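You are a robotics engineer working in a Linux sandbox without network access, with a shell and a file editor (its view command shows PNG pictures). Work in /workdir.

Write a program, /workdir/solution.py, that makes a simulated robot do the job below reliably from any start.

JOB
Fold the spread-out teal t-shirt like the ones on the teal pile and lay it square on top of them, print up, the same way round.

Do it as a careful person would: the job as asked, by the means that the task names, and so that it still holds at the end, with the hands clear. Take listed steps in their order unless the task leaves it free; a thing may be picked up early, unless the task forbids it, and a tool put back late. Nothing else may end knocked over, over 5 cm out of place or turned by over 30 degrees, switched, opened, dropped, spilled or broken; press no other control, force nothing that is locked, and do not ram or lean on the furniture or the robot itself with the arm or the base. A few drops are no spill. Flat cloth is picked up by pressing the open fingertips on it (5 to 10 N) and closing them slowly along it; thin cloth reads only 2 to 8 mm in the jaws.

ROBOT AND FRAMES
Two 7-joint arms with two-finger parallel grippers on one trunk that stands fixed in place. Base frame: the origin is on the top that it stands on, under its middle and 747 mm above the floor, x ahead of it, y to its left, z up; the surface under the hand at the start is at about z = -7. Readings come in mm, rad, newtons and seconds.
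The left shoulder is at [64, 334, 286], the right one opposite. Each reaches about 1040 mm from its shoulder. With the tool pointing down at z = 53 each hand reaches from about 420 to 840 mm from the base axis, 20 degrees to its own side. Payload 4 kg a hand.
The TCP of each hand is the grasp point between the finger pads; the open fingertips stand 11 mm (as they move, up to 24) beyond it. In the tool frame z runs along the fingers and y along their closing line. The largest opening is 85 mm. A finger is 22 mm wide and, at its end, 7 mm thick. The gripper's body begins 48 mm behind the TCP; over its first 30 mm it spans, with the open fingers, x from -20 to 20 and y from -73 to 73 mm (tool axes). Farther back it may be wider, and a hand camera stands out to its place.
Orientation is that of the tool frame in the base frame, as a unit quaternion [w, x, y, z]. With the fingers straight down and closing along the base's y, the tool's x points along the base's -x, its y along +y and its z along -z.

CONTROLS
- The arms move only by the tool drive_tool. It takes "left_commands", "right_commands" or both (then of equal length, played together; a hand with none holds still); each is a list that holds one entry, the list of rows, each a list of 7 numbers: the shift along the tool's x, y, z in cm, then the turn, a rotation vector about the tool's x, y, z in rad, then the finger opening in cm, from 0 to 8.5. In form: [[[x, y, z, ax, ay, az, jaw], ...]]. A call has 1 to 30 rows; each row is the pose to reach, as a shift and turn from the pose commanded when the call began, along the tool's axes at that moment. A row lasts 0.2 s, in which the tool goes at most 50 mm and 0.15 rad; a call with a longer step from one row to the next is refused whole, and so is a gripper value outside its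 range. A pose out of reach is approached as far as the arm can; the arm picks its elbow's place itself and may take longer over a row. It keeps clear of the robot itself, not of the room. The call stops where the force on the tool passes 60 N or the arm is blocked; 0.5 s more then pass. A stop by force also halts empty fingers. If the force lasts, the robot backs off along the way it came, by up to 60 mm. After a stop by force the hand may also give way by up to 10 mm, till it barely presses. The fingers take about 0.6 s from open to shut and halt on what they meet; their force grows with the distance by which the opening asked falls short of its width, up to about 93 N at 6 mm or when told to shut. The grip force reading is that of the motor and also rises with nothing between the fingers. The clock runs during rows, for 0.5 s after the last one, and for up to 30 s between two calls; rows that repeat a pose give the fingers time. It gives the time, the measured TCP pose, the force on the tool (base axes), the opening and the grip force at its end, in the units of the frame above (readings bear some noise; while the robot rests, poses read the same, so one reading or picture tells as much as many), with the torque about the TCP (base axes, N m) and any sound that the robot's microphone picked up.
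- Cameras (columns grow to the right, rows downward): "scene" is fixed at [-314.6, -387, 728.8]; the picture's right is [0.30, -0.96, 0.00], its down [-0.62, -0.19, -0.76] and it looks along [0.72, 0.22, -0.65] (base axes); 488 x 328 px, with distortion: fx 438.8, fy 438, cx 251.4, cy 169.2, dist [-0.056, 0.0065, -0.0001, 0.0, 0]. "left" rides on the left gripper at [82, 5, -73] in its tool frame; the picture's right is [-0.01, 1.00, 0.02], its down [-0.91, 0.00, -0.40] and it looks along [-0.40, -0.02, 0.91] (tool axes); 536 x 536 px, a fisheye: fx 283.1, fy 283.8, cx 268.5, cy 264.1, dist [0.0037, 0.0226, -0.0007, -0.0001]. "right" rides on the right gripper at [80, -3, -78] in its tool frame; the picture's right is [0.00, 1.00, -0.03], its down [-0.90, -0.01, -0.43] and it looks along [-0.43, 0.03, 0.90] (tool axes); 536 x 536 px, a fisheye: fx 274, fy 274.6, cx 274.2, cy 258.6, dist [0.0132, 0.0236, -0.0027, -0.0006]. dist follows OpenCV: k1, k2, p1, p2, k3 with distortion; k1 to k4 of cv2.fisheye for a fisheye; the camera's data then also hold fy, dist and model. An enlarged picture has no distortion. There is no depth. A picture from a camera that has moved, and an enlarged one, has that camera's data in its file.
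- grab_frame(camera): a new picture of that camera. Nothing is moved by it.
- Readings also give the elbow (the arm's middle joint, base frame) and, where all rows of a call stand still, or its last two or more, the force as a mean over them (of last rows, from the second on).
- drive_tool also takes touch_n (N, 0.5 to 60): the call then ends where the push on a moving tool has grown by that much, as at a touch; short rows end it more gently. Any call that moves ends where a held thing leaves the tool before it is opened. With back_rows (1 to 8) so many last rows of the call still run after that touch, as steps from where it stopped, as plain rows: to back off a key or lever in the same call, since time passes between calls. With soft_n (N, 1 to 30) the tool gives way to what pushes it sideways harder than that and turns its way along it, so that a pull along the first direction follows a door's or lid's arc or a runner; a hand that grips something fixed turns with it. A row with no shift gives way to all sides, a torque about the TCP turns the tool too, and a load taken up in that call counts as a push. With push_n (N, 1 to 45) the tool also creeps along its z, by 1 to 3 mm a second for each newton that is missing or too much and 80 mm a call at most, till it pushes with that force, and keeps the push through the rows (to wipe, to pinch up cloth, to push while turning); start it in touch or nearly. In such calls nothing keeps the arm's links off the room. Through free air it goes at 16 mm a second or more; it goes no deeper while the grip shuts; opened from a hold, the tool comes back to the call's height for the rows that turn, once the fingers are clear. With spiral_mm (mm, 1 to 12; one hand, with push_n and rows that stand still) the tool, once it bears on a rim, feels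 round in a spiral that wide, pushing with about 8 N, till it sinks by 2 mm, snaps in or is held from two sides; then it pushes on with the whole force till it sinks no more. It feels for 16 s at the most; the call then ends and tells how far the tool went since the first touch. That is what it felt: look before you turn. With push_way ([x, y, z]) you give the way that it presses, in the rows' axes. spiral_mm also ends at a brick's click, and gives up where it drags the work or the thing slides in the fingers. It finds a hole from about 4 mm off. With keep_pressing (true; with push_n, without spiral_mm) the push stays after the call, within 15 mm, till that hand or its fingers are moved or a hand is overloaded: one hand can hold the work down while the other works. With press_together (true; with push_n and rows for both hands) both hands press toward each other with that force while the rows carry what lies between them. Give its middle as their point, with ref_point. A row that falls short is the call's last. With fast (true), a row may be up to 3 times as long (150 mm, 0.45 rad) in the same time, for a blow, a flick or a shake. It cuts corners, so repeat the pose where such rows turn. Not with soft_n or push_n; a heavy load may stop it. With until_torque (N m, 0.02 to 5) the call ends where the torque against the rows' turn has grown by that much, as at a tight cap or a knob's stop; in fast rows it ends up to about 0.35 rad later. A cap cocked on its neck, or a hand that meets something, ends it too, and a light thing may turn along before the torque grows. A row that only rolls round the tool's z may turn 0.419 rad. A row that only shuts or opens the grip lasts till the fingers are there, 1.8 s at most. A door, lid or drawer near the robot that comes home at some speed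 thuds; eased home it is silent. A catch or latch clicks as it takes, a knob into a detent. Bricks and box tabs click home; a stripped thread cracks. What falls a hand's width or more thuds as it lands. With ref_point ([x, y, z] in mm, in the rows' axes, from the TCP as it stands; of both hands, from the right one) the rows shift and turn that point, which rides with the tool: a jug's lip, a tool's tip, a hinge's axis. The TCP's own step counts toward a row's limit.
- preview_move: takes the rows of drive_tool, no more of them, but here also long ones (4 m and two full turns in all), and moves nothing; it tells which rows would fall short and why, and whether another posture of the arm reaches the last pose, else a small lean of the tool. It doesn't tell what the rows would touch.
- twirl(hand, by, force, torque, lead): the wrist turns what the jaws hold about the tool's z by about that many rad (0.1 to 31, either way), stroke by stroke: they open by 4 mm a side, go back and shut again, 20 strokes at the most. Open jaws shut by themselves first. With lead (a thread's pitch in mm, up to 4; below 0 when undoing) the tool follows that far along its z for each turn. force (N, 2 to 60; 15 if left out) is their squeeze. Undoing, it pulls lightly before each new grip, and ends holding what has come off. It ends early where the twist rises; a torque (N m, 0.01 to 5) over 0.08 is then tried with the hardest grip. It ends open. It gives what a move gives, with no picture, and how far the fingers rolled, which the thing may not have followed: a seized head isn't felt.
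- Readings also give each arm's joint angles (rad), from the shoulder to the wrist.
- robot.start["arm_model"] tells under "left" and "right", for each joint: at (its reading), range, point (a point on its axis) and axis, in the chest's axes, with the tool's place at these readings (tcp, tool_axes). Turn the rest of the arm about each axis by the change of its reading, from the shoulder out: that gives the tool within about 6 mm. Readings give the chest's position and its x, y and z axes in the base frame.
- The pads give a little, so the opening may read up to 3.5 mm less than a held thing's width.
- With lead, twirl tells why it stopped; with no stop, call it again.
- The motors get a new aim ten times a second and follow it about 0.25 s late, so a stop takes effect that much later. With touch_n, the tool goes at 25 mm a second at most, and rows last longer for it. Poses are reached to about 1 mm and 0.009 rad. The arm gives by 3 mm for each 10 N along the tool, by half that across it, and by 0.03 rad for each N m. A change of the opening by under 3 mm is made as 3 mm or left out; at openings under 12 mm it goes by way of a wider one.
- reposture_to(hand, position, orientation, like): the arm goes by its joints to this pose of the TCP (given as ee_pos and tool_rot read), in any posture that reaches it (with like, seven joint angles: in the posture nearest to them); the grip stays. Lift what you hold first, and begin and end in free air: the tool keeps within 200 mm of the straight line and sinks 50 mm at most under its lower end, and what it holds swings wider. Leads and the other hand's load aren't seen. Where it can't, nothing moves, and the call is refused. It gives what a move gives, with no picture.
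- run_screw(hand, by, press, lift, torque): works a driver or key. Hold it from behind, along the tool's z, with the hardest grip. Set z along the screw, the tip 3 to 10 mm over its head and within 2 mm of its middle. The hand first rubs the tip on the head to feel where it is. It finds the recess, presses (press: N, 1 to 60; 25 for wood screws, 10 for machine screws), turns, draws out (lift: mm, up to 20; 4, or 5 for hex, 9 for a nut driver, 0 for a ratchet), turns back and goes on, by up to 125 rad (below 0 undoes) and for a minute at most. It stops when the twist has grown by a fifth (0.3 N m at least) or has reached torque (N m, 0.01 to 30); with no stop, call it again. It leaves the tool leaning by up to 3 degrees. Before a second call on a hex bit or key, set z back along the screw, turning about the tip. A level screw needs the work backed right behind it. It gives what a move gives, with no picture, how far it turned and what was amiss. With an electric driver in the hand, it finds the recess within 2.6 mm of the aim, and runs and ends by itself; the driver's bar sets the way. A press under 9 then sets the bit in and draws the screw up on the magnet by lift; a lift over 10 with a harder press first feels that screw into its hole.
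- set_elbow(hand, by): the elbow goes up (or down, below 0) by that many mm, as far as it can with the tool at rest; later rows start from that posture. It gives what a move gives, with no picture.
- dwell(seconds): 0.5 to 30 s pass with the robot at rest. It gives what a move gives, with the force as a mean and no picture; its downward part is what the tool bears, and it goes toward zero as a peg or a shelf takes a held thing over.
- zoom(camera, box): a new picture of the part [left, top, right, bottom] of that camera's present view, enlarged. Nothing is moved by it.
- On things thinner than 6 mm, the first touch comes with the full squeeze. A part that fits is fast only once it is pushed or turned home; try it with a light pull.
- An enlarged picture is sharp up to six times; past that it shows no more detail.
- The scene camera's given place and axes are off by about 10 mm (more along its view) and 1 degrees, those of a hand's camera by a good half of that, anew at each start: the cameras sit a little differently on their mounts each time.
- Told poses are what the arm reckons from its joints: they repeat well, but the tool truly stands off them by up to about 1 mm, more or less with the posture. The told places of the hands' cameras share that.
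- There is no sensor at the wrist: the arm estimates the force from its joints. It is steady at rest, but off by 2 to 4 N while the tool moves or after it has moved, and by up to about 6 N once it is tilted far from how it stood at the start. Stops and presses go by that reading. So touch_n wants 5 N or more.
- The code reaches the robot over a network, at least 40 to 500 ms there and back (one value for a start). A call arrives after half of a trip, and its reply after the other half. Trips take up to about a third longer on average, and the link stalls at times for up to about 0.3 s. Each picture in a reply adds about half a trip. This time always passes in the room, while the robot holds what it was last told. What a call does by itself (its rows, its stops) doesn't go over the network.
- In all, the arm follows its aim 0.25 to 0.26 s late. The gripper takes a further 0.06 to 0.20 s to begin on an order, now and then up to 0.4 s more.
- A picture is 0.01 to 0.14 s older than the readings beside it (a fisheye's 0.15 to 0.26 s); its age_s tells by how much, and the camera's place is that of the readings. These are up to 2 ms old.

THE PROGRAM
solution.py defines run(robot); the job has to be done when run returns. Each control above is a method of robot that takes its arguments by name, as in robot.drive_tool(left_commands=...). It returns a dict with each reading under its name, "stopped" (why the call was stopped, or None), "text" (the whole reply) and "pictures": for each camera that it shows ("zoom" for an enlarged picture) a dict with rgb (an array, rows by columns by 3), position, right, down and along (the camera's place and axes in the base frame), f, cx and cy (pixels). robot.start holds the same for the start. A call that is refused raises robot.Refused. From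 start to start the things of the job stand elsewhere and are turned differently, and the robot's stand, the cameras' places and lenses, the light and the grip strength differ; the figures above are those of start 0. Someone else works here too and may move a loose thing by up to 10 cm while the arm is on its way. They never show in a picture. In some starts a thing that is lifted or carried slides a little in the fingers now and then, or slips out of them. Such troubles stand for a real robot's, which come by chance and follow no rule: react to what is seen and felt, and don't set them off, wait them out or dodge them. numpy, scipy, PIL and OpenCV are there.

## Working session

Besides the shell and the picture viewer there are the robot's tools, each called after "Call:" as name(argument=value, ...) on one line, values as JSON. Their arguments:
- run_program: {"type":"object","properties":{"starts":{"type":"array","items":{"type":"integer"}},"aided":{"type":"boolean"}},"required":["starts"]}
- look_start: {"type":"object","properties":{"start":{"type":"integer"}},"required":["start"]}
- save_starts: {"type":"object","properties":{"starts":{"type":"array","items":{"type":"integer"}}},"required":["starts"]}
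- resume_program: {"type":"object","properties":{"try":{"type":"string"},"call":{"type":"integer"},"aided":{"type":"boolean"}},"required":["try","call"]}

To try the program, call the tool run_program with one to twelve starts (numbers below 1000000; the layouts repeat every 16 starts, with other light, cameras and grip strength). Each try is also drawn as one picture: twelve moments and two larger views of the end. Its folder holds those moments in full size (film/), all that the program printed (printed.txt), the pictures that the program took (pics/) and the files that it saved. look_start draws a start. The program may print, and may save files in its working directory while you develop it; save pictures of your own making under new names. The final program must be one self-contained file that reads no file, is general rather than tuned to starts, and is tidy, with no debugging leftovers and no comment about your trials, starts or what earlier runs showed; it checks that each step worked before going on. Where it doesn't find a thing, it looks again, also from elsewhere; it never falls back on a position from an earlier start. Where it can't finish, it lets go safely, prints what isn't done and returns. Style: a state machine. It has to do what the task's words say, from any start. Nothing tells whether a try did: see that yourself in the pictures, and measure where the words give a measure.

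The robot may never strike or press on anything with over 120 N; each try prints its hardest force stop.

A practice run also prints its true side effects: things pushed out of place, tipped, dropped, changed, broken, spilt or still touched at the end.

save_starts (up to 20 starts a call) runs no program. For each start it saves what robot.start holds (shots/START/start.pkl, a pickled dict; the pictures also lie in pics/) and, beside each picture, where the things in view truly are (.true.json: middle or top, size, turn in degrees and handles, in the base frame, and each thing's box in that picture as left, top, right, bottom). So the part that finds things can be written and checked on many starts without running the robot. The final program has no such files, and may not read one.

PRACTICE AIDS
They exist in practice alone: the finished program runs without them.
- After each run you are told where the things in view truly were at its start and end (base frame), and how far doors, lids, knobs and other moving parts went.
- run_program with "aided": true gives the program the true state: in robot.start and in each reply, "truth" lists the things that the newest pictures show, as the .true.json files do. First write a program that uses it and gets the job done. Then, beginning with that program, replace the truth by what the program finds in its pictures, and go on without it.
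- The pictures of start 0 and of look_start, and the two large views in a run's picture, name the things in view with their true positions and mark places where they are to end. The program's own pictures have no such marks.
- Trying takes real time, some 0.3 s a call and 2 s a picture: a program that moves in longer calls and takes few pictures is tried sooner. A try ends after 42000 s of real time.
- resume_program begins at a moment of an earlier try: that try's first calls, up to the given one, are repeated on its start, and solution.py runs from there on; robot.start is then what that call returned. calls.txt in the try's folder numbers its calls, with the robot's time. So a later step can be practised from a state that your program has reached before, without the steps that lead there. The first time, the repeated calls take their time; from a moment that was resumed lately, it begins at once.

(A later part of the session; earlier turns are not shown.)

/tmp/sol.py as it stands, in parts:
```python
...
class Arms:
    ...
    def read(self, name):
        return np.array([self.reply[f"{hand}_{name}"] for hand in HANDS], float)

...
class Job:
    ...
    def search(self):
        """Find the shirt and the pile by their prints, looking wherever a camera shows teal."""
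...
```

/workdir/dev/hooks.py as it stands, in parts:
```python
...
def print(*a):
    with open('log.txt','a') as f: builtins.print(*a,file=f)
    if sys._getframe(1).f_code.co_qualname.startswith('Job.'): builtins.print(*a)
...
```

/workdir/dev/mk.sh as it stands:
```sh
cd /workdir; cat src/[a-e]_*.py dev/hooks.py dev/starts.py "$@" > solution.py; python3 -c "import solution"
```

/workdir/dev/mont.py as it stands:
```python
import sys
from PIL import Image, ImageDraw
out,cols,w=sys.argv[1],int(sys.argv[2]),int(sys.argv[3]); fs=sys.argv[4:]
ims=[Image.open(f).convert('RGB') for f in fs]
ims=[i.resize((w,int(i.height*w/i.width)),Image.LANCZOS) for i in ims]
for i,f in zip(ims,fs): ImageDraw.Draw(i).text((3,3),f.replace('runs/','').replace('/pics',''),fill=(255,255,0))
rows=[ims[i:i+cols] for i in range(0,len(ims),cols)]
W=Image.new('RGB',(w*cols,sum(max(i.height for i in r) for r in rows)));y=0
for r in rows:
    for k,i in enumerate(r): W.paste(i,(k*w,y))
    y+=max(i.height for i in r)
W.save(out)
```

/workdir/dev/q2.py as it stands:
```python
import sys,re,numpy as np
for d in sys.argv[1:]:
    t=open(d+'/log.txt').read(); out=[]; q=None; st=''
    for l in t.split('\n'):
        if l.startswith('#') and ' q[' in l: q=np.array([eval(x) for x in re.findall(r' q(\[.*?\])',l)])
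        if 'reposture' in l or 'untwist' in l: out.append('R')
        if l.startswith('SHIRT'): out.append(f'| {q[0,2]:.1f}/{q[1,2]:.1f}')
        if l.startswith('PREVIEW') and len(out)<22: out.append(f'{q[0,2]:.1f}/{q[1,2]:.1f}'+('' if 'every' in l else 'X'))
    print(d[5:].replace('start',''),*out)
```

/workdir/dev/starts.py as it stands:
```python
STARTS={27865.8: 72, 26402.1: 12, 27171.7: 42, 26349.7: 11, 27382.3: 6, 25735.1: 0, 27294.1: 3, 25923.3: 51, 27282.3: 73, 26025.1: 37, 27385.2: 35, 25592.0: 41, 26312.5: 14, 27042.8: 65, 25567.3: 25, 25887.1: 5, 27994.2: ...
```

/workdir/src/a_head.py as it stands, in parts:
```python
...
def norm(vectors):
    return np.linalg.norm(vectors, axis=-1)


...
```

View /workdir/pics/m.png

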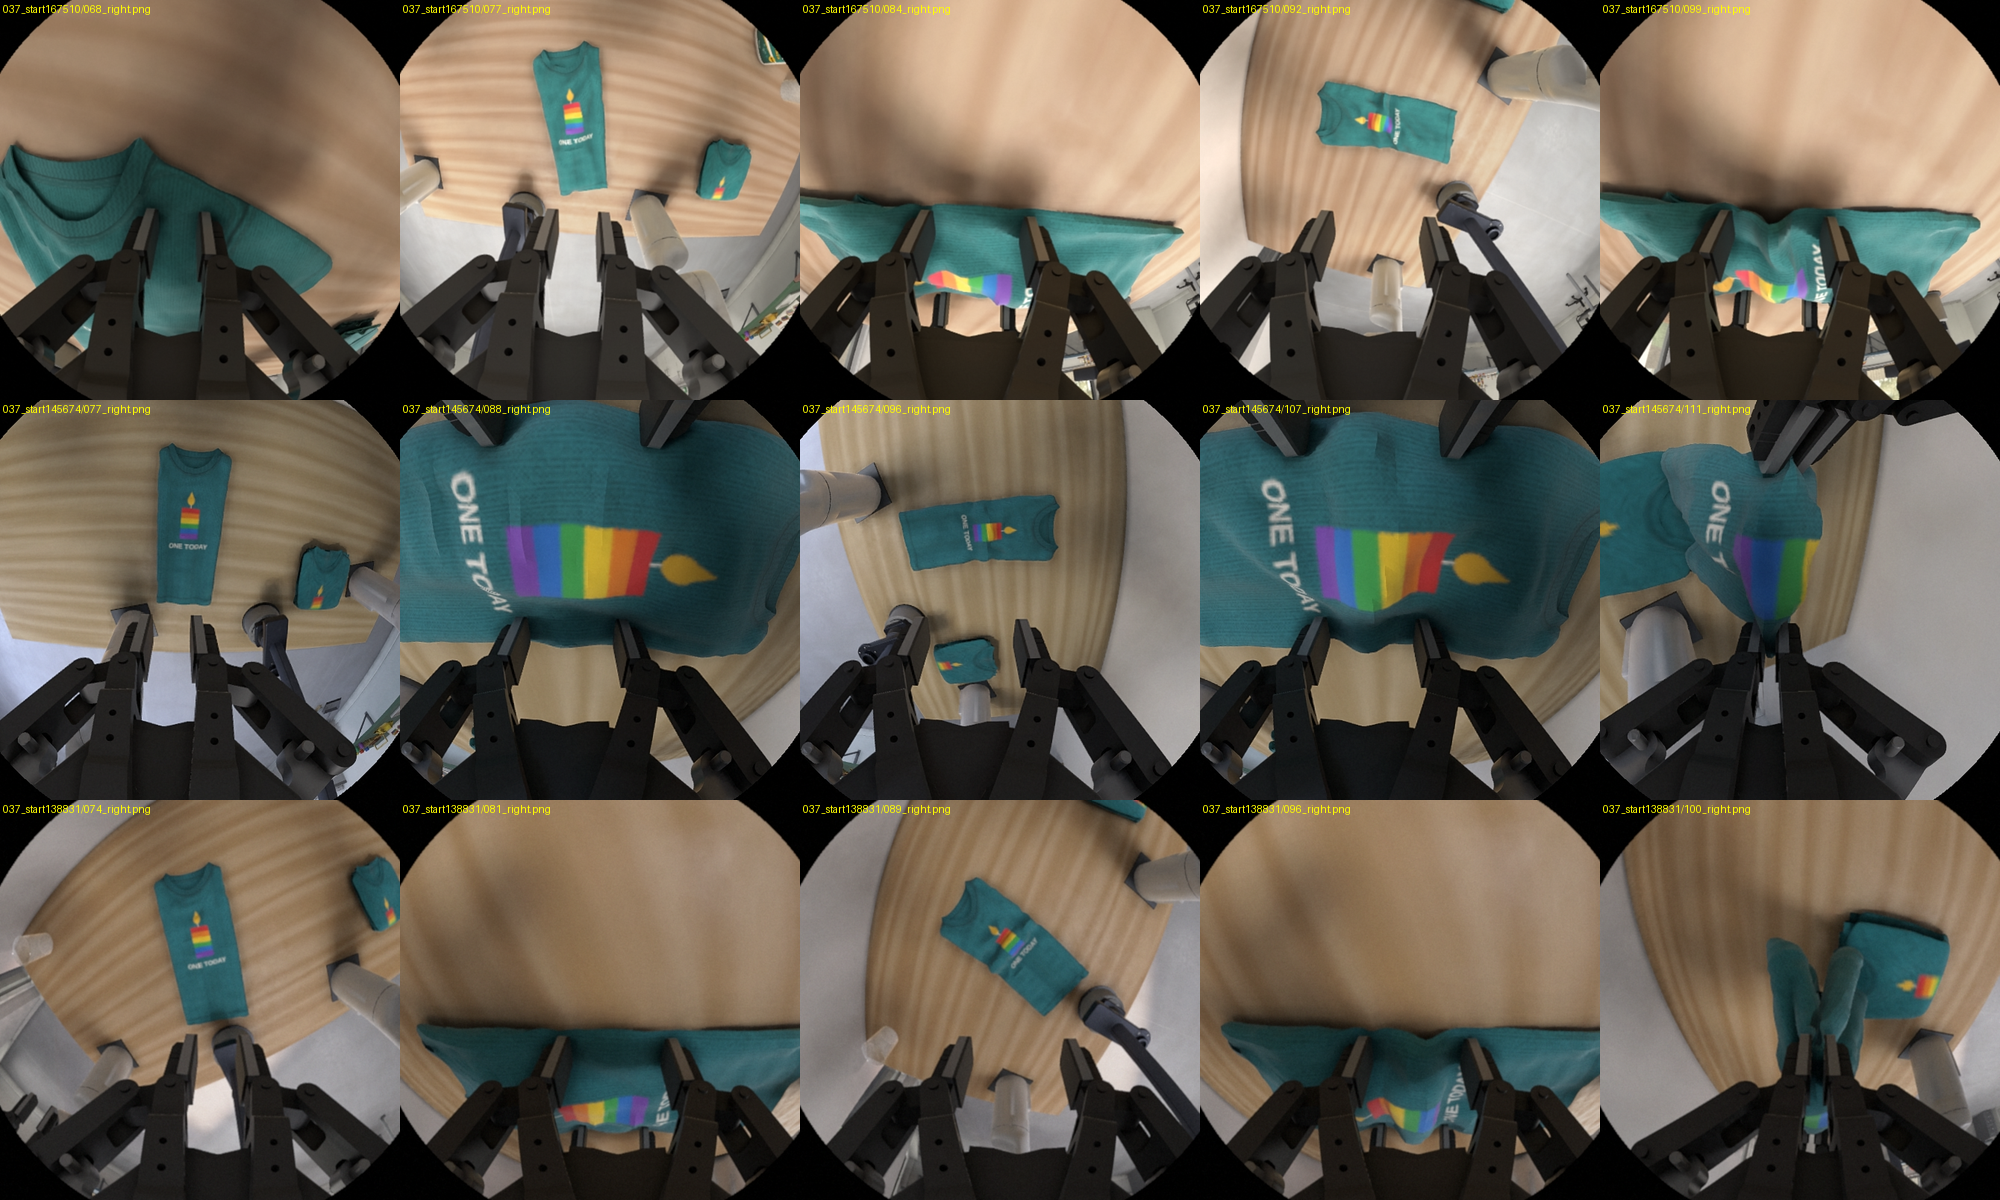

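```bash
cd /workdir && cat dev/pw.py | head -30; tail -c 400 dev/starts.py; echo; cat dev/replay.py | head -40; ls -d runs/0* | sed 's/_start.*//' | uniq -c | tr '\n' ' '; python3 - <<'E'
import glob,re
for d in sorted(glob.glob('runs/02[4-9]_*/log.txt')+glob.glob('runs/03*/log.txt')):
    L=open(d).read()
    w=[re.findall(r' w([\d.]+) ',l) for l in L.split('\n') if 'follow<shut' in l]
    e=re.search(r'END (.*)',L); p=re.search(r'PARAM (.*)',L)
    print(d[5:-8],' '.join('/'.join(x) for x in w),'|',re.sub(r'\s+',' ',e[1].replace('.','')) if e else None)
E
```

```text
import sys,re,numpy as np
for d in sys.argv[1:]:
    t=open(d+'/log.txt').read()
    if '== lift' not in t: continue
    a,b=t.split('== lift',1)
    g=lambda txt,pat,key:[np.array(re.findall(r' '+key+r'([-\d.]+)',l),float) for l in txt.split('\n') if re.match(r'#\d+ '+pat,l)]
    single=np.median(g(a,'follow<fold_side','w'))
    pl=re.findall(r'^PLAN (.*)',b.split('== lay')[0],re.M); p=eval(pl[-1][pl[-1].index('[['):].replace(']] [[',']],[['))
    P=eval(re.search(r'PARAM \S+ (.*)',t)[1])
    f=lambda x:'/'.join(f'{v:.1f}' for v in x)
    w=g(b,'follow<(shut|carry|pinch|stack)','w')
    print(d[5:].replace('start',''),'j',P['jaw'],f'one {single:.1f}','lean %.2f %.2f'%(abs(p[0][0][4]),abs(p[0][1][4])),'F',f(g(b,'press','Fz')[-1]),'w',*map(f,w),'ratio',f(w[-1]/single),'<<' if (w[-1]/single).min()<1.45 else '')
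6342.3: 34, 26494.5: 67, 26702.7: 16, 26502.7: 7, 26502.2: 50, 27249.4: 24, 26316.6: 23, 27466.4: 8, 26859.3: 19, 25780.5: 75, 26019.7: 36, 26653.2: 54, 26914.5: 58, 26376.7: 39, 26024.3: 68, 26860.0: 21, 26963.3: 69, 27056.7: 49, 26490.2: 20, 27033.3: 38, 25711.7: 31, 26426.7: 66, 26363.5: 30, 27048.7: 17, 26094.6: 13, 27249.3: 71, 26540.7: 40, 26654.2: 27, 26371.1: 29, 26475.9: 22, 26759.5: 15}

"""re-run Shirt fit and the moved check on saved pictures"""
import sys,re,json,glob,cv2,numpy as np
sys.path.insert(0,'/tmp'); import sol
np.set_printoptions(precision=1,suppress=True,linewidth=200)
def pic(f):
    p=json.load(open(f[:-3]+'json')); p['rgb']=cv2.imread(f)[...,::-1]; p['position']=np.array(p['position']); return p
for d in sys.argv[1:]:
    t=open(d+'/log.txt').read(); m=re.search(r'CAL \[(.*?)\] (\S+) \[(.*?)\]',t); err=np.array(m[1].split(),float); z=float(m[2]); sc=np.array(m[3].split(),float)
    fs=sorted(glob.glob(d+'/pics/*_right.png'))[2:]; st=[f.split('/')[-1][5:-4] for f in sorted(glob.glob(d+'/tv*png'))]
    st.remove('measure_pile'); old=[float(x) for x in re.findall(r'SHIRT \[.*?\] (\S+)',t)]; out=[]; k=0
    for f,s in zip(fs,st):
        p=pic(f)
        if s=='lay':
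            m=re.search(r'^PILE \[(.*?)\] (\S+) .*?array\(\[(.*?)\]\).* (\S+)$',t,re.M); fr=sol.Frame(np.array(m[1].split(),float),np.radians(float(m[2]))); f0=np.array(eval(m[3]))
            v=sol.TopView(p,err,fr.origin,float(m[4])); fl=v.flame_near(fr.origin)
            out.append(f'pile {fr.to_local(fl.origin)-f0} {np.degrees(fl.heading-fr.heading):.0f} {v.shows_candle(fl)}' if fl else 'nopile'); break
        if s=='inspect':
            pa=sol.TopView(p,err,p['position'][:2],z+4*(k>0),420.).shirt(); sh=sol.Shirt(pa,sc); k+=1
        if s in('fold_side','lift'):
            v=sol.TopView(p,err,p['position'][:2],z+3); fl=v.flame_near(pa.flame.origin)
            out.append((f'{sol.norm(fl.origin-pa.flame.origin):.0f}' if fl else '-')+('!' if v.differs_from(pa) else ''))
    print(d[5:],*out)
      1 runs/002       1 runs/003       1 runs/004       1 runs/005       1 runs/006       1 runs/007       1 runs/008       1 runs/009       1 runs/010       3 runs/012      12 runs/013      12 runs/014      12 runs/015       4 runs/016      12 runs/017      12 runs/018      12 runs/019      12 runs/020      12 runs/021      12 runs/022      12 runs/023      12 runs/024      12 runs/025       1 runs/026       1 runs/027       1 runs/028      12 runs/029      12 runs/030       1 runs/031      12 runs/032      12 runs/033      12 runs/034       8 runs/035      12 runs/036      12 runs/037 024_start64 3.0/2.7 2.7/3.0 8.0/6.8 | [-89 -86] [90 82] flame [-17 4] 4 dz 26
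024_start65 4.1/3.2 3.5/5.9 7.3/6.8 | [-95 -77] [90 81] flame [-15 2] -2 dz 35
024_start66 2.7/2.7 4.8/2.7 6.1/7.1 | [ -99 -103] [98 94] flame [-19 -5] 1 dz 23
024_start67 2.8/2.8 3.9/2.8 | None
024_start68 2.2/3.3 4.4/3.0 7.0/6.3 | [-92 -79] [95 87] flame [-12 6] 5 dz 27
024_start69 2.4/2.4 2.9/2.4 6.8/5.5 | [-87 -75] [94 88] flame [-11 6] 1 dz 31
024_start70 3.3/2.7 3.9/2.4 6.0/6.3 | [-92 -77] [88 77] flame [-13 1] 5 dz 29
024_start71 2.4/2.8 2.4/2.4 5.2/4.8 | [ -87 -104] [101 94] flame [-4 -6] -1 dz 23
024_start72 2.4/2.9 1.9/3.5 4.5/6.7 | [-92 -78] [92 83] flame [-19 -2] -1 dz 24
024_start73 3.1/3.1 3.6/6.7 7.1/8.0 | [-87 -76] [100 86] flame [-13 8] 3 dz 29
024_start74 2.9/3.6 2.5/2.5 6.8/6.5 | [ -99 -100] [92 88] flame [-29 2] -1 dz 22
024_start75 3.2/3.2 3.5/3.2 6.1/6.4 | [-91 -86] [95 87] flame [-14 4] 4 dz 23
025_start24 2.4/3.2 2.4/2.4 6.4/7.6 | [-95 -78] [96 82] flame [-16 3] 3 dz 33
025_start36 3.8/2.9 2.9/2.9 6.7/6.1 | [-91 -80] [94 94] flame [-13 2] 2 dz 33
025_start39 2.3/2.3 2.3/2.3 3.6/6.3 | [-88 -79] [93 75] flame [-12 -3] 4 dz 35
025_start42 3.2/3.2 3.6/4.3 6.0/8.4 | [-86 -86] [98 87] flame [-17 -2] 0 dz 26
025_start54 2.4/4.1 2.4/2.7 7.5/7.5 | [-96 -77] [92 80] flame [-15 2] 4 dz 34
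025_start58 3.1/2.8 3.1/2.8 6.8/6.8 | [-84 -88] [91 78] flame [-17 -11] -4 dz 29
025_start59 3.5/2.3 4.1/2.9 4.1/4.1 4.9/6.7 | [-82 -81] [96 83] flame [-11 -3] 3 dz 28
025_start66 2.7/3.6 2.7/2.3 4.4/7.1 | [-92 -83] [98 91] flame [-18 2] 1 dz 28
025_start67 3.9/2.8 2.8/2.8 6.4/7.1 | [-84 -68] [94 75] flame [-10 -1] -1 dz 39
025_start71 2.4/2.4 4.0/3.2 3.6/6.8 4.8/7.6 | [-94 -80] [92 86] flame [-16 -3] 5 dz 28
025_start74 2.5/3.6 2.5/2.5 6.1/6.8 | [-86 -89] [99 76] flame [-17 -5] -1 dz 29
025_start75 3.2/3.5 3.5/3.5 5.6/8.0 | [-88 -87] [94 84] flame [-14 -6] 0 dz 24
026_start54  | None
027_start54  | None
028_start54  | None
029_start76 2.3/2.3 2.9/2.1 6.8/6.5 | [-90 -77] [89 77] flame [-22 1] -1 dz 30
029_start77 2.9/3.9 2.9/2.9 6.8/7.3 | [-97 -83] [96 87] flame [-21 -3] 2 dz 27
029_start78 2.5/1.6 4.7/2.5 4.0/2.8 3.1/2.5 3.7/2.8 4.3/6.5 | [-88 -84] [97 89] flame [-18 7] 5 dz 26
029_start79 2.7/2.7 2.7/2.7 6.7/6.3 | [-101 -84] [93 85] flame [-20 1] 4 dz 31
029_start80 2.4/2.4 2.4/2.4 4.1/8.5 | [-90 -73] [96 76] flame [-10 -2] 2 dz 31
029_start81 1.9/2.4 2.7/3.5 6.8/7.6 | [-91 -78] [95 83] flame [-14 2] -1 dz 24
029_start82 4.7/3.1 3.7/3.1 6.8/7.8 | [-97 -80] [96 91] flame [-20 -4] 1 dz 24
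029_start83 2.9/2.9 2.9/2.4 7.3/6.8 | [-98 -77] [94 80] flame [-18 -4] 0 dz 26
029_start84 2.7/2.7 2.7/3.6 6.1/8.4 | [-95 -79] [91 83] flame [-23 -4] 2 dz 24
029_start85 2.7/2.7 3.0/2.3 6.5/6.1 | [-89 -78] [93 73] flame [-18 -4] -4 dz 30
029_start87 2.3/2.3 2.3/2.3 6.6/5.9 | [-95 -79] [97 86] flame [-14 3] 3 dz 30
029_start90 1.9/2.2 2.2/3.0 5.5/6.3 | [-88 -82] [95 89] flame [-19 -4] 1 dz 24
030_start36 4.5/3.5 2.9/3.5 4.8/8.0 6.7/7.7 | [-97 -75] [87 80] flame [-25 3] 2 dz 41
030_start39 1.3/2.3 2.3/2.3 6.3/6.7 | [-96 -78] [93 70] flame [-16 -5] 5 dz 35
030_start66 2.3/3.6 2.1/2.7 6.3/6.1 | None
030_start67 3.7/4.4 2.8/3.7 6.4/7.1 | [-92 -75] [93 77] flame [-19 3] 5 dz 26
030_start76 2.9/1.6 2.3/2.3 7.5/6.8 | [-86 -76] [87 78] flame [-18 4] 2 dz 38
030_start77 2.9/3.6 3.1/2.9 4.7/7.3 | [-98 -83] [96 90] flame [-23 1] 1 dz 26
030_start78 2.8/2.5 2.5/1.9 7.1/4.3 | [-92 -81] [93 81] flame [-16 1] 2 dz 32
030_start79 2.7/2.3 3.6/2.7 6.1/6.7 | [-91 -78] [104 79] flame [-2 2] 1 dz 36
030_start80 2.7/2.4 2.7/2.4 5.1/7.5 | [-91 -79] [97 80] flame [-17 1] 2 dz 24
030_start82 4.3/3.1 3.7/3.1 6.5/6.8 | [-73 -78] [106 73] flame [10 -4] 0 dz 38
030_start84 2.7/2.7 2.7/2.7 4.0/6.7 4.8/7.1 | [-86 -79] [91 74] flame [-15 1] 0 dz 26
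030_start85 2.7/2.3 2.7/4.2 6.8/7.2 | [-84 -78] [94 85] flame [-10 4] 1 dz 26
031_start66  | None
032_start36 2.9/3.8 2.9/2.9 7.0/6.4 | [-99 -81] [91 94] flame [-22 3] 4 dz 31
032_start39 4.0/2.3 3.6/2.3 6.3/6.1 | [-93 -79] [93 75] flame [-15 2] 4 dz 30
032_start66 2.7/3.6 2.7/2.7 6.7/6.3 | [-93 -84] [97 87] flame [-13 0] 6 dz 28
032_start67 3.7/4.8 4.4/3.2 7.6/7.1 | [-86 -78] [90 82] flame [-17 1] 1 dz 31
032_start76 2.3/2.1 3.1/3.1 7.5/8.1 | [-88 -76] [90 84] flame [-17 4] 4 dz 35
032_start77 3.1/3.1 3.9/3.9 6.8/6.5 | [-97 -91] [99 89] flame [-15 6] 4 dz 25
032_start78 2.5/2.5 2.5/2.5 5.9/4.3 | [-88 -79] [92 86] flame [-16 4] 3 dz 30
032_start79 2.7/2.7 2.7/2.3 5.2/5.7 | [-99 -81] [96 83] flame [-12 -2] 4 dz 31
032_start80 3.1/2.4 2.0/2.4 4.4/6.5 | [-90 -81] [97 84] flame [-10 1] 3 dz 26
032_start82 3.7/3.7 3.1/4.3 5.3/7.1 5.6/8.1 | [-97 -83] [96 81] flame [-16 -3] 3 dz 26
032_start84 2.7/2.7 2.7/3.1 6.1/5.2 | [-90 -84] [89 81] flame [-20 -4] 2 dz 30
032_start85 3.0/2.7 3.0/2.7 8.4/6.8 | [-87 -77] [90 73] flame [-18 -1] -2 dz 32
035_start1  | [-90 -81] [96 74] flame [-13 0] -5 dz 30
035_start12  | [-89 -83] [94 81] flame [-16 5] -3 dz 30
035_start13  | [-85 -75] [91 76] flame [-21 4] 2 dz 29
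035_start2  | [-92 -89] [96 93] flame [-27 -2] 2 dz 24
035_start5  | None
035_start6  | None
035_start8  | None
035_start9  | [-87 -75] [92 86] flame [-18 1] 4 dz 33
```

```bash
cd /workdir && cp solution.py /workdir/dev/final_v1.py && cat dev/e7.py dev/ed.py && cat > dev/e8.py <<'E'
EXP={'any':[{'TWO_LAYERS':0.0}]}
E
sh dev/mk.sh dev/e8.py && tail -3 solution.py | cut -c1-200
```

```text
def ori(a,side,fwd):
    R=down(a-np.pi/2)
    return lean(lean(R,a+np.pi/2,side),a,fwd)
def run(robot):
    b=Bot(robot); t0=time.time()
    a=np.radians(8); P=np.array([278,-24,0.]); J=36
    def two(P,a,ls=.25,lf=0,rs=-.25,rf=0,j=None,t=58):
        v=unit(a+np.pi/2)
        return {'left':tip(P+t*v,ori(a,ls,lf),j),'right':tip(P-t*v,ori(a,rs,rf),j)}
    b.move({'left':[tip(P+150*UP+[0,100,0],ori(a,.25,0),J)],'right':[tip(P+150*UP+[50,-150,0],ori(a,0,0),J)]},speed=240,turn=.7)
    b.move(path(two(P+70*UP,a,rs=-.1),two(P+14*UP,a,rs=-.1))); b.show('above')
    b.move({h:[(None,None,None)] for h in SIDES},minrows=12,push_n=8); b.show('press')
    b.move({h:[(None,None,0),(None,None,0)] for h in SIDES}); b.show('closed')
    b.pic('left')
    b.move(path(two(P+90*UP,a,rs=-.1)),speed=100); b.pic('left'); brief(b)
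    b.move(path(two(P+240*UP,a,rs=-.1)),speed=100); b.pic('left'); brief(b); b.pic('right'); b.pic('scene'); b.show('hang')
    a=np.radians(15); u=unit(a); v=np.cross(UP,u); C=np.array([266,-409,40.]); E=C-86*u
    b.move(path(two(np.array([370,-200,240.]),a,rs=-.1),two(E+185*u+200*UP,a,ls=.35,rs=-.1)),speed=150); b.show('over'); b.pic('right'); brief(b)
    b.move(path(two(E+175*u+165*UP,a,.35,0,-.1),two(E+95*u+100*UP,a,.25,.1,-.25),two(E+25*u+40*UP,a,.12,.2,-.35),two(E+22*UP,a,.12,.22,-.35)),speed=100); b.show('laid'); print(b.last['text'])
    b.pic('right'); brief(b)
    w=two(E+22*UP,a,.12,.22,-.35,j=25)
    b.move(path(w,w,two(E+90*UP,a,.12,.22,-.35))); b.show('open')
    b.move({'left':[(np.array([330,-200,150.]),ori(a,.6,0),85)],'right':[(np.array([300,-500,200.]),down(-.8),85)]},speed=240,turn=.7)
    b.move({'left':[(np.array([300,-250,90.]),ori(0,1.0,0),85)],'right':[(np.array([300,-430,220.]),down(0),85)]},speed=240,turn=.7)
    b.pic('left')
    savetop('end',b.pic('right'),55,x0=100,x1=420,y0=-570,y1=-250,res=.5); brief(b)
    print(time.time()-t0)
def sub(f,a,b):
    f='/workdir/src/'+f; t=open(f).read(); assert t.count(a)==1,(f,t.count(a),a); open(f,'w').write(t.replace(a,b))
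    except Exception as e: print(traceback.format_exc()); builtins.print('FAILED',repr(e))
STARTS={27865.8: 72, 26402.1: 12, 27171.7: 42, 26349.7: 11, 27382.3: 6, 25735.1: 0, 27294.1: 3, 25923.3: 51, 27282.3: 73, 26025.1: 37, 27385.2: 35, 25592.0: 41, 26312.5: 14, 27042.8: 65, 25567.3: 25, 
EXP={'any':[{'TWO_LAYERS':0.0}]}
```

Call:
run_program(starts=[167510,145674,138831], aided=true)

```text
start 167510: the program ran to its end; ended at 238 s after 94 calls; force stops 0; side effects: none; picture: runs/038_start167510/film.png
truly, at the start (base frame, mm): teal t-shirt middle [274.0, -159.0, 0.0], its own corners (two of the hem, then the upper outer ends) [[60.0, -85.0, 0.0], [141.0, -342.0, 2.0], [421.0, -331.0, 1.0], [295.0, 67.0, 1.0]], the middle of its top edge [428.0, -110.0, 0.0], 100% lying open; spray bottle middle [591.0, -521.0, 133.0], turned -153.0 degrees; large beaker middle [518.0, -667.0, 47.0], turned 110.0 degrees; folded teal t-shirt middle [225.0, -512.0, 28.0], turned -83.0 degrees; folded teal t-shirt middle [223.0, -522.0, 8.0], turned -86.0 degrees
truly, at the end (base frame, mm): teal t-shirt middle [226.0, -518.0, 51.0], its own corners (two of the hem, then the upper outer ends) [[298.0, -496.0, 50.0], [298.0, -530.0, 50.0], [264.0, -472.0, 59.0], [257.0, -534.0, 46.0]], the middle of its top edge [307.0, -505.0, 45.0], 27% lying open; folded teal t-shirt middle [225.0, -512.0, 28.0], turned -83.0 degrees; folded teal t-shirt middle [223.0, -522.0, 8.0], turned -86.0 degrees; spray bottle middle [591.0, -521.0, 133.0], turned -153.0 degrees
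The shirt lies folded on the pile.

start 145674: the program ran to its end; ended at 255 s after 103 calls; force stops 0; side effects: none; picture: runs/038_start145674/film.png
truly, at the start (base frame, mm): teal t-shirt middle [294.0, 199.0, -3.0], its own corners (two of the hem, then the upper outer ends) [[155.0, 378.0, -3.0], [83.0, 119.0, -1.0], [322.0, -26.0, -2.0], [435.0, 376.0, -2.0]], the middle of its top edge [449.0, 155.0, -3.0], 100% lying open
truly, at the end (base frame, mm): teal t-shirt middle [90.0, -166.0, 48.0], its own corners (two of the hem, then the upper outer ends) [[185.0, -121.0, 40.0], [176.0, -200.0, 46.0], [133.0, -137.0, 46.0], [103.0, -210.0, 50.0]], the middle of its top edge [170.0, -178.0, 46.0], 27% lying open; folded teal t-shirt middle [100.0, -168.0, 25.0], turned -102.0 degrees; folded teal t-shirt middle [95.0, -176.0, 5.0], turned -105.0 degrees
The shirt lies folded on the pile.

start 138831: the program ran to its end; ended at 246 s after 93 calls; force stops 0; side effects: none; picture: runs/038_start138831/film.png
truly, at the start (base frame, mm): teal t-shirt middle [246.0, -94.0, -1.0], its own corners (two of the hem, then the upper outer ends) [[90.0, 70.0, -2.0], [44.0, -195.0, 1.0], [297.0, -315.0, -1.0], [368.0, 97.0, -1.0]], the middle of its top edge [405.0, -122.0, -2.0], 100% lying open; folded teal t-shirt middle [248.0, -488.0, 26.0], turned -78.0 degrees; folded teal t-shirt middle [247.0, -498.0, 6.0], turned -81.0 degrees
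truly, at the end (base frame, mm): teal t-shirt middle [242.0, -490.0, 50.0], its own corners (two of the hem, then the upper outer ends) [[307.0, -442.0, 45.0], [324.0, -508.0, 41.0], [269.0, -441.0, 54.0], [282.0, -515.0, 48.0]], the middle of its top edge [328.0, -466.0, 38.0], 27% lying open; folded teal t-shirt middle [248.0, -488.0, 26.0], turned -78.0 degrees; folded teal t-shirt middle [247.0, -498.0, 6.0], turned -81.0 degrees
The shirt lies folded on the pile.
```

```bash
cd /workdir && cat > dev/ws.py <<'E'
import glob,re,sys
for d in sys.argv[1:]:
    L=open(d+'/log.txt').read()
    w=[re.findall(r' w([\d.]+) ',l) for l in L.split('\n') if 'follow<shut' in l]
    e=re.search(r'END (.*)',L); p=re.search(r'PARAM \S+ (.*)',L)
    print(d[5:],' '.join('/'.join(x) for x in w),'|',re.sub(r'\s+',' ',e[1].replace('.','')) if e else None, '|',*[re.sub(r'\s+',' ',b.replace('.','')) for b in re.findall(r'BOX teal (.*)',L)])
E
python3 dev/ws.py runs/038*; python3 dev/mont.py pics/m.png 3 420 runs/038*/end.png runs/038*/side.png
```

```text
038_start138831 4.1/2.4 3.6/3.6 4.8/6.0 | [-91 -79] [97 84] flame [-14 -1] 5 dz 26 |
038_start145674 2.3/2.3 3.4/1.9 4.6/7.2 | [-95 -79] [95 94] flame [-31 -3] 3 dz 29 |
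038_start167510 3.4/3.4 3.0/3.4 7.6/7.2 | [-79 -87] [94 79] flame [-15 -5] 0 dz 26 |
```

View /workdir/pics/m.png

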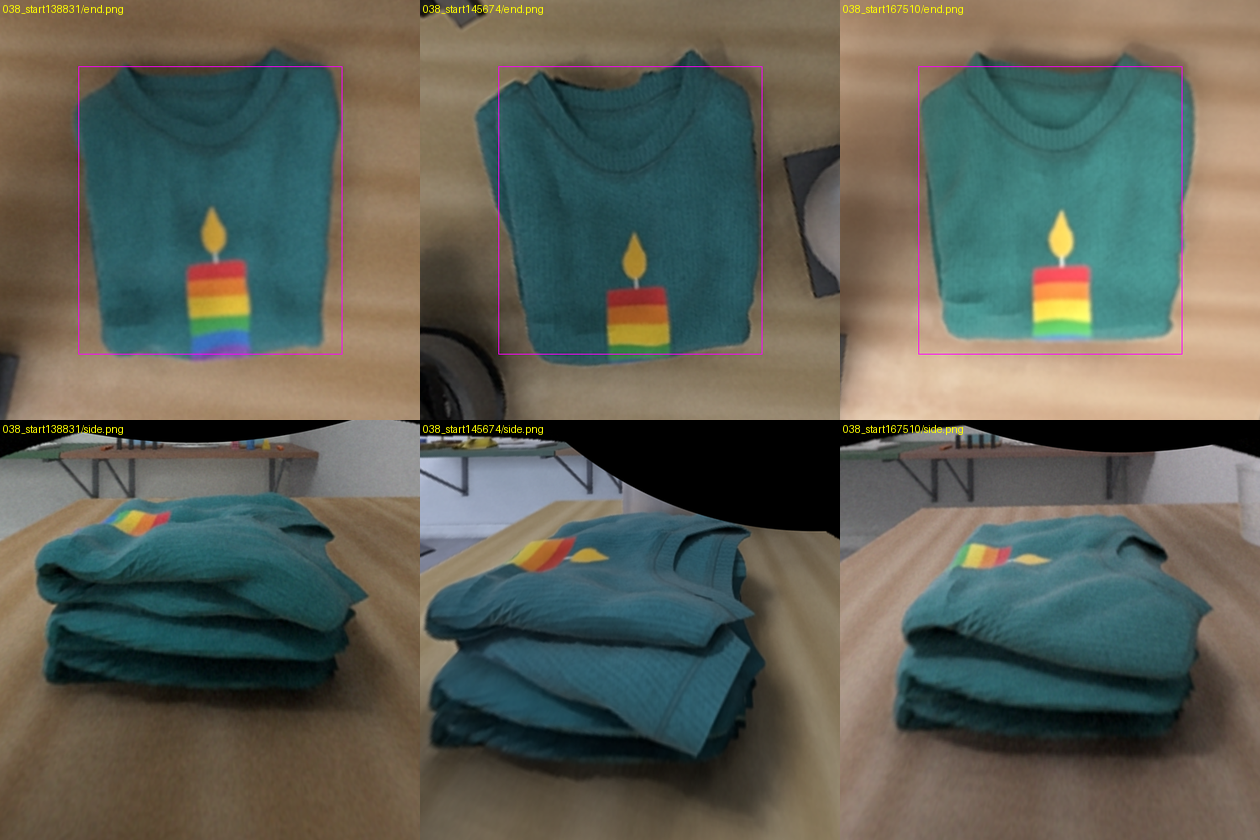

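```bash
cd /workdir && cat src/[a-e]_*.py > solution.py && md5sum solution.py dev/final_v1.py && grep -E "^(==|SHIRT|    |PLAN|END|PILE|   TRUTH)|shut|carry|persist" runs/038_start145674/log.txt | cut -c1-230 | tail -42
```

```text
c191aa5dfe6c47b4387a74f3661abd4b  solution.py
c191aa5dfe6c47b4387a74f3661abd4b  dev/final_v1.py
== inspect after call 42
   TRUTH [[134.0, 309.0, -2.0], [95.0, 159.0, -3.0], [373.0, 151.0, -4.0], [414.0, 310.0, -1.0]] [427.0, 89.0, -3.0] 15.0 [281.0, 155.0, 0.0] 0.8
SHIRT [ 96.678 181.436] -15.875108258561802 2.2461649857974315 355.5288578397664
    1 [134. 133. 133. 134. 134. 134. 135. 135. 135. 180. 192. 204. 217. 208. 174. 139.]
    -1 [74. 73. 73. 74. 74. 74. 74. 75. 75. 76. 76. 76. 77. 77. 78. 79.]
== fold_side after call 45
PLAN 1.3 0 [[411.78, 165.2, -4.1, -0.28, -0.08, 0.0], [140.11, 234.56, -4.1, -0.28, 0.24, -0.0]] [[-0.09, 0.05], [0.27, 0.3]]
   TRUTH [[134.0, 310.0, -3.0], [95.0, 159.0, -4.0], [373.0, 151.0, -4.0], [414.0, 309.0, -1.0]] [427.0, 89.0, -3.0] 15.0 [280.0, 156.0, 0.0] 0.8
#52 follow<shut t112.4 r349 [410,166,22] Fz4.6 w3.4 g11.8 q[0.5,0.6,0.0,2.1,-0.0,0.3,-0.1] | [146,233,23] Fz5.7 w1.9 g92.9 q[1.4,0.9,0.2,1.4,-0.5,0.9,-1.2]
#53 follow<persist t114.9 r369 [372,31,164] Fz-0.5 w3.4 g11.7 q[0.9,0.4,0.1,1.8,0.0,0.9,-0.6] | [106,99,160] Fz-1.2 w1.9 g92.8 q[1.5,0.4,0.3,1.9,-0.4,0.8,-1.3]
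#54 follow<persist t117.7 r395 [411,172,31] Fz-0.1 w3.4 g12.4 q[0.4,0.6,-0.0,2.2,-0.1,0.3,-0.1] | [149,243,28] Fz-0.4 w1.9 g93.3 q[1.4,1.2,0.2,0.9,-0.5,1.4,-1.4]
== inspect after call 55
   TRUTH [[106.0, 191.0, -3.0], [104.0, 182.0, -3.0], [379.0, 175.0, -4.0], [354.0, 93.0, 0.0]] [430.0, 105.0, -3.0] 18.0 [279.0, 144.0, 3.0] 0.5
SHIRT [ 95.942 194.025] -15.004404203361599 3.983307366597867 357.22035960655796
    1 [64. 63. 64. 65. 65. 66. 66. 67. 68. 68. 68. 68. 70. 71. 71. 71.]
    -1 [69. 69. 69. 69. 69. 70. 70. 71. 70. 70. 71. 71. 72. 72. 74. 75.]
== lift after call 59
PLAN 1.3 5 [[290.46, 196.08, -4.1, 1.31, 0.46, 0.0], [262.96, 91.56, -4.1, 1.31, 0.11, 0.0]] [[0.47, -0.54], [0.18, 0.41]]
PLAN 1.4 4 [[290.46, 196.08, -4.1, 1.31, 0.5, 0.0], [262.96, 91.56, -4.1, 1.31, 0.13, 0.0]] [[0.59, -0.41], [0.18, 0.41]]
PLAN 1.5 5 [[290.46, 196.08, -4.1, 1.31, 0.51, 0.0], [262.96, 91.56, -4.1, 1.31, 0.18, 0.0]] [[0.59, -0.42], [0.18, 0.41]]
   TRUTH [[106.0, 191.0, -3.0], [104.0, 182.0, -3.0], [376.0, 175.0, -4.0], [353.0, 93.0, -1.0]] [427.0, 105.0, -3.0] 17.0 [277.0, 143.0, 2.0] 0.49
#70 follow<shut t158.5 r542 [290,207,22] Fz16.5 w4.6 g92.4 q[-0.4,0.8,-0.4,2.4,-0.9,0.3,-0.3] | [264,98,24] Fz14.9 w7.2 g16.2 q[1.2,0.8,0.0,1.6,-0.0,0.9,0.2]
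#71 follow<persist t164.4 r731 [211,-127,222] Fz1.1 w4.6 g92.9 q[0.6,0.3,-0.5,2.1,-0.7,0.4,-1.8] | [174,-234,222] Fz-1.6 w6.8 g10.7 q[1.4,-0.2,-0.4,2.5,0.5,1.1,-0.6]
== lay after call 71
   TRUTH [[191.0, -137.0, 37.0], [193.0, -195.0, 44.0], [213.0, -154.0, 108.0], [204.0, -228.0, 134.0]] [224.0, -189.0, 78.0] 229.0 [201.0, -190.0, 146.0] 0.12
#73 follow<persist t165.9 r793 [224,-71,222] Fz0.5 w4.6 g92.6 q[0.4,0.3,-0.6,2.1,-0.8,0.5,-1.6] | [192,-180,223] Fz-1.8 w6.8 g10.5 q[1.3,-0.2,-0.1,2.4,0.4,1.0,-0.2]
   TRUTH [[197.0, -83.0, 37.0], [203.0, -136.0, 44.0], [223.0, -95.0, 108.0], [215.0, -169.0, 133.0]] [232.0, -129.0, 77.0] 230.0 [212.0, -133.0, 146.0] 0.12
#75 follow<persist t171.8 r992 [73,-93,70] Fz1.5 w4.2 g92.7 q[0.4,1.0,-1.0,2.3,-0.8,-0.1,-1.6] | [29,-203,71] Fz1.2 w6.8 g10.0 q[1.9,0.5,-0.3,2.5,0.4,0.7,-1.3]
   TRUTH [[191.0, -120.0, 39.0], [184.0, -201.0, 53.0], [143.0, -136.0, 50.0], [114.0, -208.0, 52.0]] [180.0, -178.0, 53.0] 73.0 [101.0, -165.0, 51.0] 0.26
PLAN 1.1 1 [[209.79, 175.67, 340.0, 1.0, 0.0, 0.0], [115.52, -173.77, 43.15, 1.35, 0.25, -0.0]] [[0.0, 0.0], [0.26, -0.22]]
#84 follow<persist t201.8 r1063 [210,176,362] Fz1.1 w23.9 g0.0 q[0.9,-0.2,0.0,1.9,0.0,1.5,-1.8] | [40,-138,104] Fz-2.1 w23.6 g0.0 q[1.5,0.3,-0.1,2.4,-0.1,0.6,-0.1]
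#85 follow<persist t208.5 r1088 [210,176,362] Fz1.0 w23.9 g0.0 q[0.9,-0.2,0.0,1.9,0.0,1.5,-1.8] | [123,-173,89] Fz-2.0 w23.6 g0.5 q[0.7,0.4,-0.1,2.5,-0.3,0.6,0.8]
#86 follow<persist t215.1 r1122 [210,176,362] Fz1.0 w23.9 g0.1 q[0.9,-0.2,0.0,1.9,0.0,1.5,-1.8] | [33,-194,74] Fz0.1 w23.6 g0.0 q[1.1,0.5,-0.2,2.5,-0.3,0.6,0.5]
#87 follow<persist t218.5 r1140 [210,176,362] Fz1.3 w23.9 g0.1 q[0.9,-0.2,0.0,1.9,0.0,1.5,-1.8] | [40,-154,153] Fz-1.8 w23.6 g0.7 q[1.2,0.1,-0.2,2.4,-0.3,0.8,0.2]
== verify after call 87
   TRUTH [[185.0, -121.0, 40.0], [176.0, -200.0, 46.0], [133.0, -137.0, 46.0], [103.0, -210.0, 50.0]] [170.0, -178.0, 46.0] 68.0 [90.0, -166.0, 48.0] 0.27
   TRUTH [[185.0, -121.0, 40.0], [176.0, -200.0, 46.0], [133.0, -137.0, 46.0], [103.0, -210.0, 50.0]] [170.0, -178.0, 46.0] 68.0 [90.0, -166.0, 48.0] 0.27
PILE [  97.941 -164.334] -9.076125314533652 [183.856 167.338] Frame(origin=array([-29.81 ,  -6.295]), heading=np.float64(-0.009090325798702475)) 55.752782968054014
END [-95. -79.] [95. 94.] flame [-31.  -3.] 3 dz 29
   TRUTH [[185.0, -121.0, 40.0], [176.0, -200.0, 46.0], [133.0, -137.0, 46.0], [103.0, -210.0, 50.0]] [170.0, -178.0, 46.0] 68.0 [90.0, -166.0, 48.0] 0.27
   TRUTH [[185.0, -121.0, 40.0], [176.0, -200.0, 46.0], [133.0, -137.0, 46.0], [103.0, -210.0, 50.0]] [170.0, -178.0, 46.0] 68.0 [90.0, -166.0, 48.0] 0.27
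   TRUTH [[185.0, -121.0, 40.0], [176.0, -200.0, 46.0], [133.0, -137.0, 46.0], [103.0, -210.0, 50.0]] [170.0, -178.0, 46.0] 68.0 [90.0, -166.0, 48.0] 0.27
```

```bash
cd /workdir && cat > dev/pw2.py <<'E'
import sys,re,glob,numpy as np
rows=[]
for d in sys.argv[1:]:
    try: t=open(d+'/log.txt').read()
    except OSError: continue
    if '== lift' not in t or 'follow<shut' not in t: continue
    a,b=t.split('== lift',1)
    if 'follow<shut' not in b: continue
    b0=b[:b.index('follow<shut')+400]
    g=lambda txt,pat,key:[np.array(re.findall(r' '+key+r'([-\d.]+)',l),float) for l in txt.split('\n') if re.match(r'#\d+ '+pat,l)]
    single=np.percentile(g(a,'follow<shut','w'),30)
    pl=re.findall(r'^PLAN (.*)',b0,re.M); p=eval(pl[-1][pl[-1].index('[['):].replace(']] [[',']],[['))[0]
    R=re.findall(r'^    (-?1) \[(.*)\]',a,re.M); R=[(int(s),np.array(x.split(),float)) for s,x in R]
    first=next(s for s,x in R if x.max()<150)
    P=np.array(p); out=(P[0,:2]-P[1,:2]); out/=np.linalg.norm(out)
    lean=[k*P[i,4]*np.sign(np.array([np.cos(P[i,3]),np.sin(P[i,3])])@out) for i,k in((0,1),(1,-1))]
    cam=[k*np.sign(np.array([np.cos(P[i,3]),np.sin(P[i,3])])@out) for i,k in((0,1),(1,-1))]
    T=re.findall(r'TRUTH (\[\[.*\]\]) (\[.*?\])',t); C=np.array(eval(T[-1][0]))
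    tp=re.findall(r'TPILE (\[.*\]) (\S+)',t)[0]; o=np.array(eval(tp[0])); h=np.radians(float(tp[1])+90); v=np.array([-np.sin(h),np.cos(h)])
    tt=(C[:,:2]-o[:2])@v
    reg='R' if 'only the top' in t else ' '
    for i,k in((0,1),(1,-1)):
        w=g(b0,'follow<shut','w')[0][i]
        rows.append((w,f"{d[5:].replace('start','')[:10]:10s}{reg} {'LR'[i]} {'1st' if first==k else '2nd'} lean {lean[i]:+.2f} cam {cam[i]:+.0f} F {g(b0,'press','Fz')[-1][i]:4.1f}>{g(b0,'follow<shut','Fz')[0][i]:4.1f} one {single:.1f} w {w} g {g(b0,'follow<shut','g')[0][i]:3.0f} hem {k*tt[i]:3.0f}",lean[i],i,first==k))
rows.sort()
for r in rows:
    if r[0]<5.8: print(r[1])
A=np.array([(r[0],)+r[2:] for r in rows],float)
for lo,hi in((-1,.05),(.05,.13),(.13,.22),(.22,.33),(.33,.45),(.45,1)):
    m=(A[:,1]>=lo)&(A[:,1]<hi); print('lean',lo,hi,*[f"{n}: {int((A[m&k,0]<5.8).sum())}/{int((m&k).sum())}" for n,k in(('L1',(A[:,2]==0)&(A[:,3]==1)),('L2',(A[:,2]==0)&(A[:,3]==0)),('R1',(A[:,2]==1)&(A[:,3]==1)),('R2',(A[:,2]==1)&(A[:,3]==0)))])
print('hem of good grips',np.percentile([float(r[1].split()[-1]) for r in rows if r[0]>=5.8],[0,10,50,90,100]))
E
python3 dev/pw2.py runs/02[459]* runs/03[028]*
```

```text
029_78    R R 2nd lean +0.10 cam +1 F  4.6>13.0 one 2.4 w 2.8 g  80 hem  39
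025_39      L 1st lean +0.32 cam -1 F  6.9>14.9 one 2.3 w 3.6 g  96 hem  30
025_71    R L 1st lean +0.28 cam -1 F  7.4>14.7 one 2.4 w 3.6 g  89 hem  31
029_78    R L 1st lean +0.19 cam -1 F  6.2>14.3 one 2.4 w 4.0 g  25 hem  42
030_84    R L 1st lean +0.32 cam -1 F  5.8>14.8 one 2.7 w 4.0 g  55 hem  17
025_59    R L 1st lean +0.21 cam -1 F  3.3>11.2 one 2.8 w 4.1 g  79 hem  26
025_59    R R 2nd lean +0.24 cam +1 F  5.3>10.9 one 2.8 w 4.1 g  79 hem  36
029_80      L 1st lean +0.31 cam -1 F  6.5>14.0 one 2.4 w 4.1 g  80 hem  -2
030_78      R 2nd lean +0.19 cam +1 F  5.3>14.2 one 2.4 w 4.3 g  81 hem  43
032_78      R 2nd lean +0.15 cam +1 F  6.6>16.7 one 2.5 w 4.3 g  81 hem  47
025_66      L 1st lean +0.25 cam -1 F  6.0>11.4 one 2.7 w 4.4 g  61 hem  16
032_80      L 1st lean +0.26 cam -1 F  7.3>13.7 one 2.4 w 4.4 g  79 hem  23
024_72      L 1st lean +0.23 cam -1 F  6.9>11.2 one 2.3 w 4.5 g  88 hem  24
038_145674  L 2nd lean +0.51 cam +1 F  4.0>16.5 one 2.3 w 4.6 g  92 hem  64
030_77      L 1st lean +0.18 cam -1 F  5.6>12.5 one 2.9 w 4.7 g  55 hem  28
024_71      R 2nd lean +0.10 cam +1 F  7.3>18.3 one 2.4 w 4.8 g  88 hem 101
030_36    R L 1st lean +0.29 cam -1 F  5.1>11.1 one 3.4 w 4.8 g  61 hem   8
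038_138831  L 1st lean +0.23 cam -1 F  7.0>13.3 one 3.5 w 4.8 g  72 hem  33
030_80      L 1st lean +0.24 cam -1 F  6.0>11.6 one 2.4 w 5.1 g  80 hem  35
024_71      L 1st lean +0.25 cam -1 F  6.6>13.5 one 2.4 w 5.2 g  20 hem  48
032_79      L 1st lean +0.18 cam -1 F  6.3>14.1 one 2.7 w 5.2 g  63 hem  16
032_84      R 2nd lean +0.14 cam +1 F  5.5>13.7 one 2.7 w 5.2 g  56 hem  33
032_82    R L 1st lean +0.29 cam -1 F  7.6>13.1 one 3.6 w 5.3 g  18 hem  25
024_69      R 1st lean +0.18 cam +1 F  6.1>16.8 one 2.4 w 5.5 g  62 hem  23
029_90      L 2nd lean +0.51 cam +1 F  5.5>14.7 one 2.2 w 5.5 g  12 hem  42
025_75      L 1st lean +0.20 cam -1 F  6.6>13.9 one 3.5 w 5.6 g  21 hem  34
032_79      R 2nd lean +0.18 cam +1 F  4.9>12.8 one 2.7 w 5.7 g  44 hem  53
lean -1 0.05 L1: 0/0 L2: 0/0 R1: 0/9 R2: 0/1
lean 0.05 0.13 L1: 0/0 L2: 0/0 R1: 0/0 R2: 2/17
lean 0.13 0.22 L1: 5/8 L2: 0/0 R1: 1/6 R2: 4/25
lean 0.22 0.33 L1: 12/37 L2: 0/9 R1: 0/0 R2: 1/4
lean 0.33 0.45 L1: 0/2 L2: 0/0 R1: 0/0 R2: 0/0
lean 0.45 1 L1: 0/0 L2: 2/6 R1: 0/0 R2: 0/0
hem of good grips [-7.   5.6 23.  46.4 98. ]
```

```bash
cd /workdir && cat >> dev/pw2.py <<'E'
for tag in ('1st','2nd'):
    print(tag,' '.join(f"{r[0]}:{r[1].split()[-1]}" for r in rows if tag in r[1] and not r[1].startswith('024')))
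for r in rows:
    if float(r[1].split()[-1])>44 and not r[1].startswith('024'): print(r[1])
E
python3 dev/pw2.py runs/02[459]* runs/03[028]* | tail -n +35; grep -il "crease\|iron" dev/*.py runs/0{13,14,15,17,18,19,20,21,22,23,24,25}_start*/solution.py | sed 's/_start.*//' | uniq; wc -l dev/x.py dev/x2.py dev/pr*.py dev/q2.py dev/r1.py; cat dev/x.py dev/x2.py | cut -c1-200 | head -60
```

```text
1st 3.6:30 3.6:31 4.0:42 4.0:17 4.1:26 4.1:-2 4.4:16 4.4:23 4.7:28 4.8:8 4.8:33 5.1:35 5.2:16 5.3:25 5.6:34 5.9:15 6.1:43 6.1:12 6.1:22 6.1:20 6.3:21 6.3:33 6.3:70 6.3:-3 6.4:8 6.4:12 6.4:9 6.5:5 6.5:13 6.6:10 6.7:25 6.7:23 6.7:47 6.8:37 6.8:21 6.8:25 6.8:55 6.8:28 6.8:34 6.8:5 7.0:35 7.1:5 7.2:25 7.2:15 7.3:16 7.5:8 7.6:20 7.6:26 7.6:7 8.1:2 8.4:24
2nd 2.8:39 4.1:36 4.3:43 4.3:47 4.6:64 5.2:33 5.5:42 5.7:53 5.9:32 6.0:25 6.0:35 6.1:27 6.1:16 6.1:44 6.1:25 6.3:21 6.3:20 6.3:36 6.4:40 6.5:-2 6.5:63 6.5:27 6.7:-7 6.7:43 6.7:21 6.8:19 6.8:15 6.8:5 6.8:25 6.8:28 6.8:16 6.8:21 7.1:48 7.1:9 7.1:46 7.1:35 7.1:23 7.2:27 7.3:38 7.3:36 7.5:15 7.5:6 7.5:38 7.5:16 7.6:21 7.8:34 8.0:40 8.0:20 8.4:22 8.4:2 8.5:20
032_78      R 2nd lean +0.15 cam +1 F  6.6>16.7 one 2.5 w 4.3 g  81 hem  47
038_145674  L 2nd lean +0.51 cam +1 F  4.0>16.5 one 2.3 w 4.6 g  92 hem  64
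032_79      R 2nd lean +0.18 cam +1 F  4.9>12.8 one 2.7 w 5.7 g  44 hem  53
030_66      L 1st lean +0.27 cam -1 F  6.3> 9.4 one 2.3 w 6.3 g  29 hem  70
032_77      R 2nd lean +0.18 cam +1 F  5.4>13.5 one 3.1 w 6.5 g  20 hem  63
032_66      L 1st lean +0.27 cam -1 F  6.2>15.1 one 2.7 w 6.7 g  24 hem  47
029_82      L 1st lean +0.29 cam -1 F  6.7>11.8 one 3.1 w 6.8 g  13 hem  55
025_66      R 2nd lean +0.10 cam +1 F  7.5>17.2 one 2.7 w 7.1 g  24 hem  48
030_67      R 2nd lean +0.22 cam +1 F  6.1>14.1 one 3.6 w 7.1 g  11 hem  46
   1 dev/x.py
   7 dev/x2.py
  33 dev/pr.py
  28 dev/pr2.py
  15 dev/pr3.py
   8 dev/pr4.py
  31 dev/probe.py
   9 dev/q2.py
  20 dev/r1.py
 152 total
EXP={}
EXP={"any":[dict(SECOND_FOLD_DRAG=5.,FIRST_FOLD_INSETS=[14,6],SECOND_FOLD_INSETS=[19,7])]}
def side_fold_path(frame, side, pinches, flap, drag, table, turns):
    outward = side * frame.axes[1]
    profile = [(0, HOVER, 0), (0, 0, 0), (-0.3 * flap, 0.55 * flap, 0), (-0.95 * flap, flap, 0),
               (-0.45 * flap, 0.5 * flap, 0.1), (-14, 24, 0.2), (drag, 13, 0.2), (drag + 10, HOVER, 0.1)]
    return np.array([[hand_pose(place + shift * outward, table + z, frame.heading + turn, lean * outward)
                      for place, turn in zip(frame.to_base(pinches), turns)] for shift, z, lean in profile])
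```

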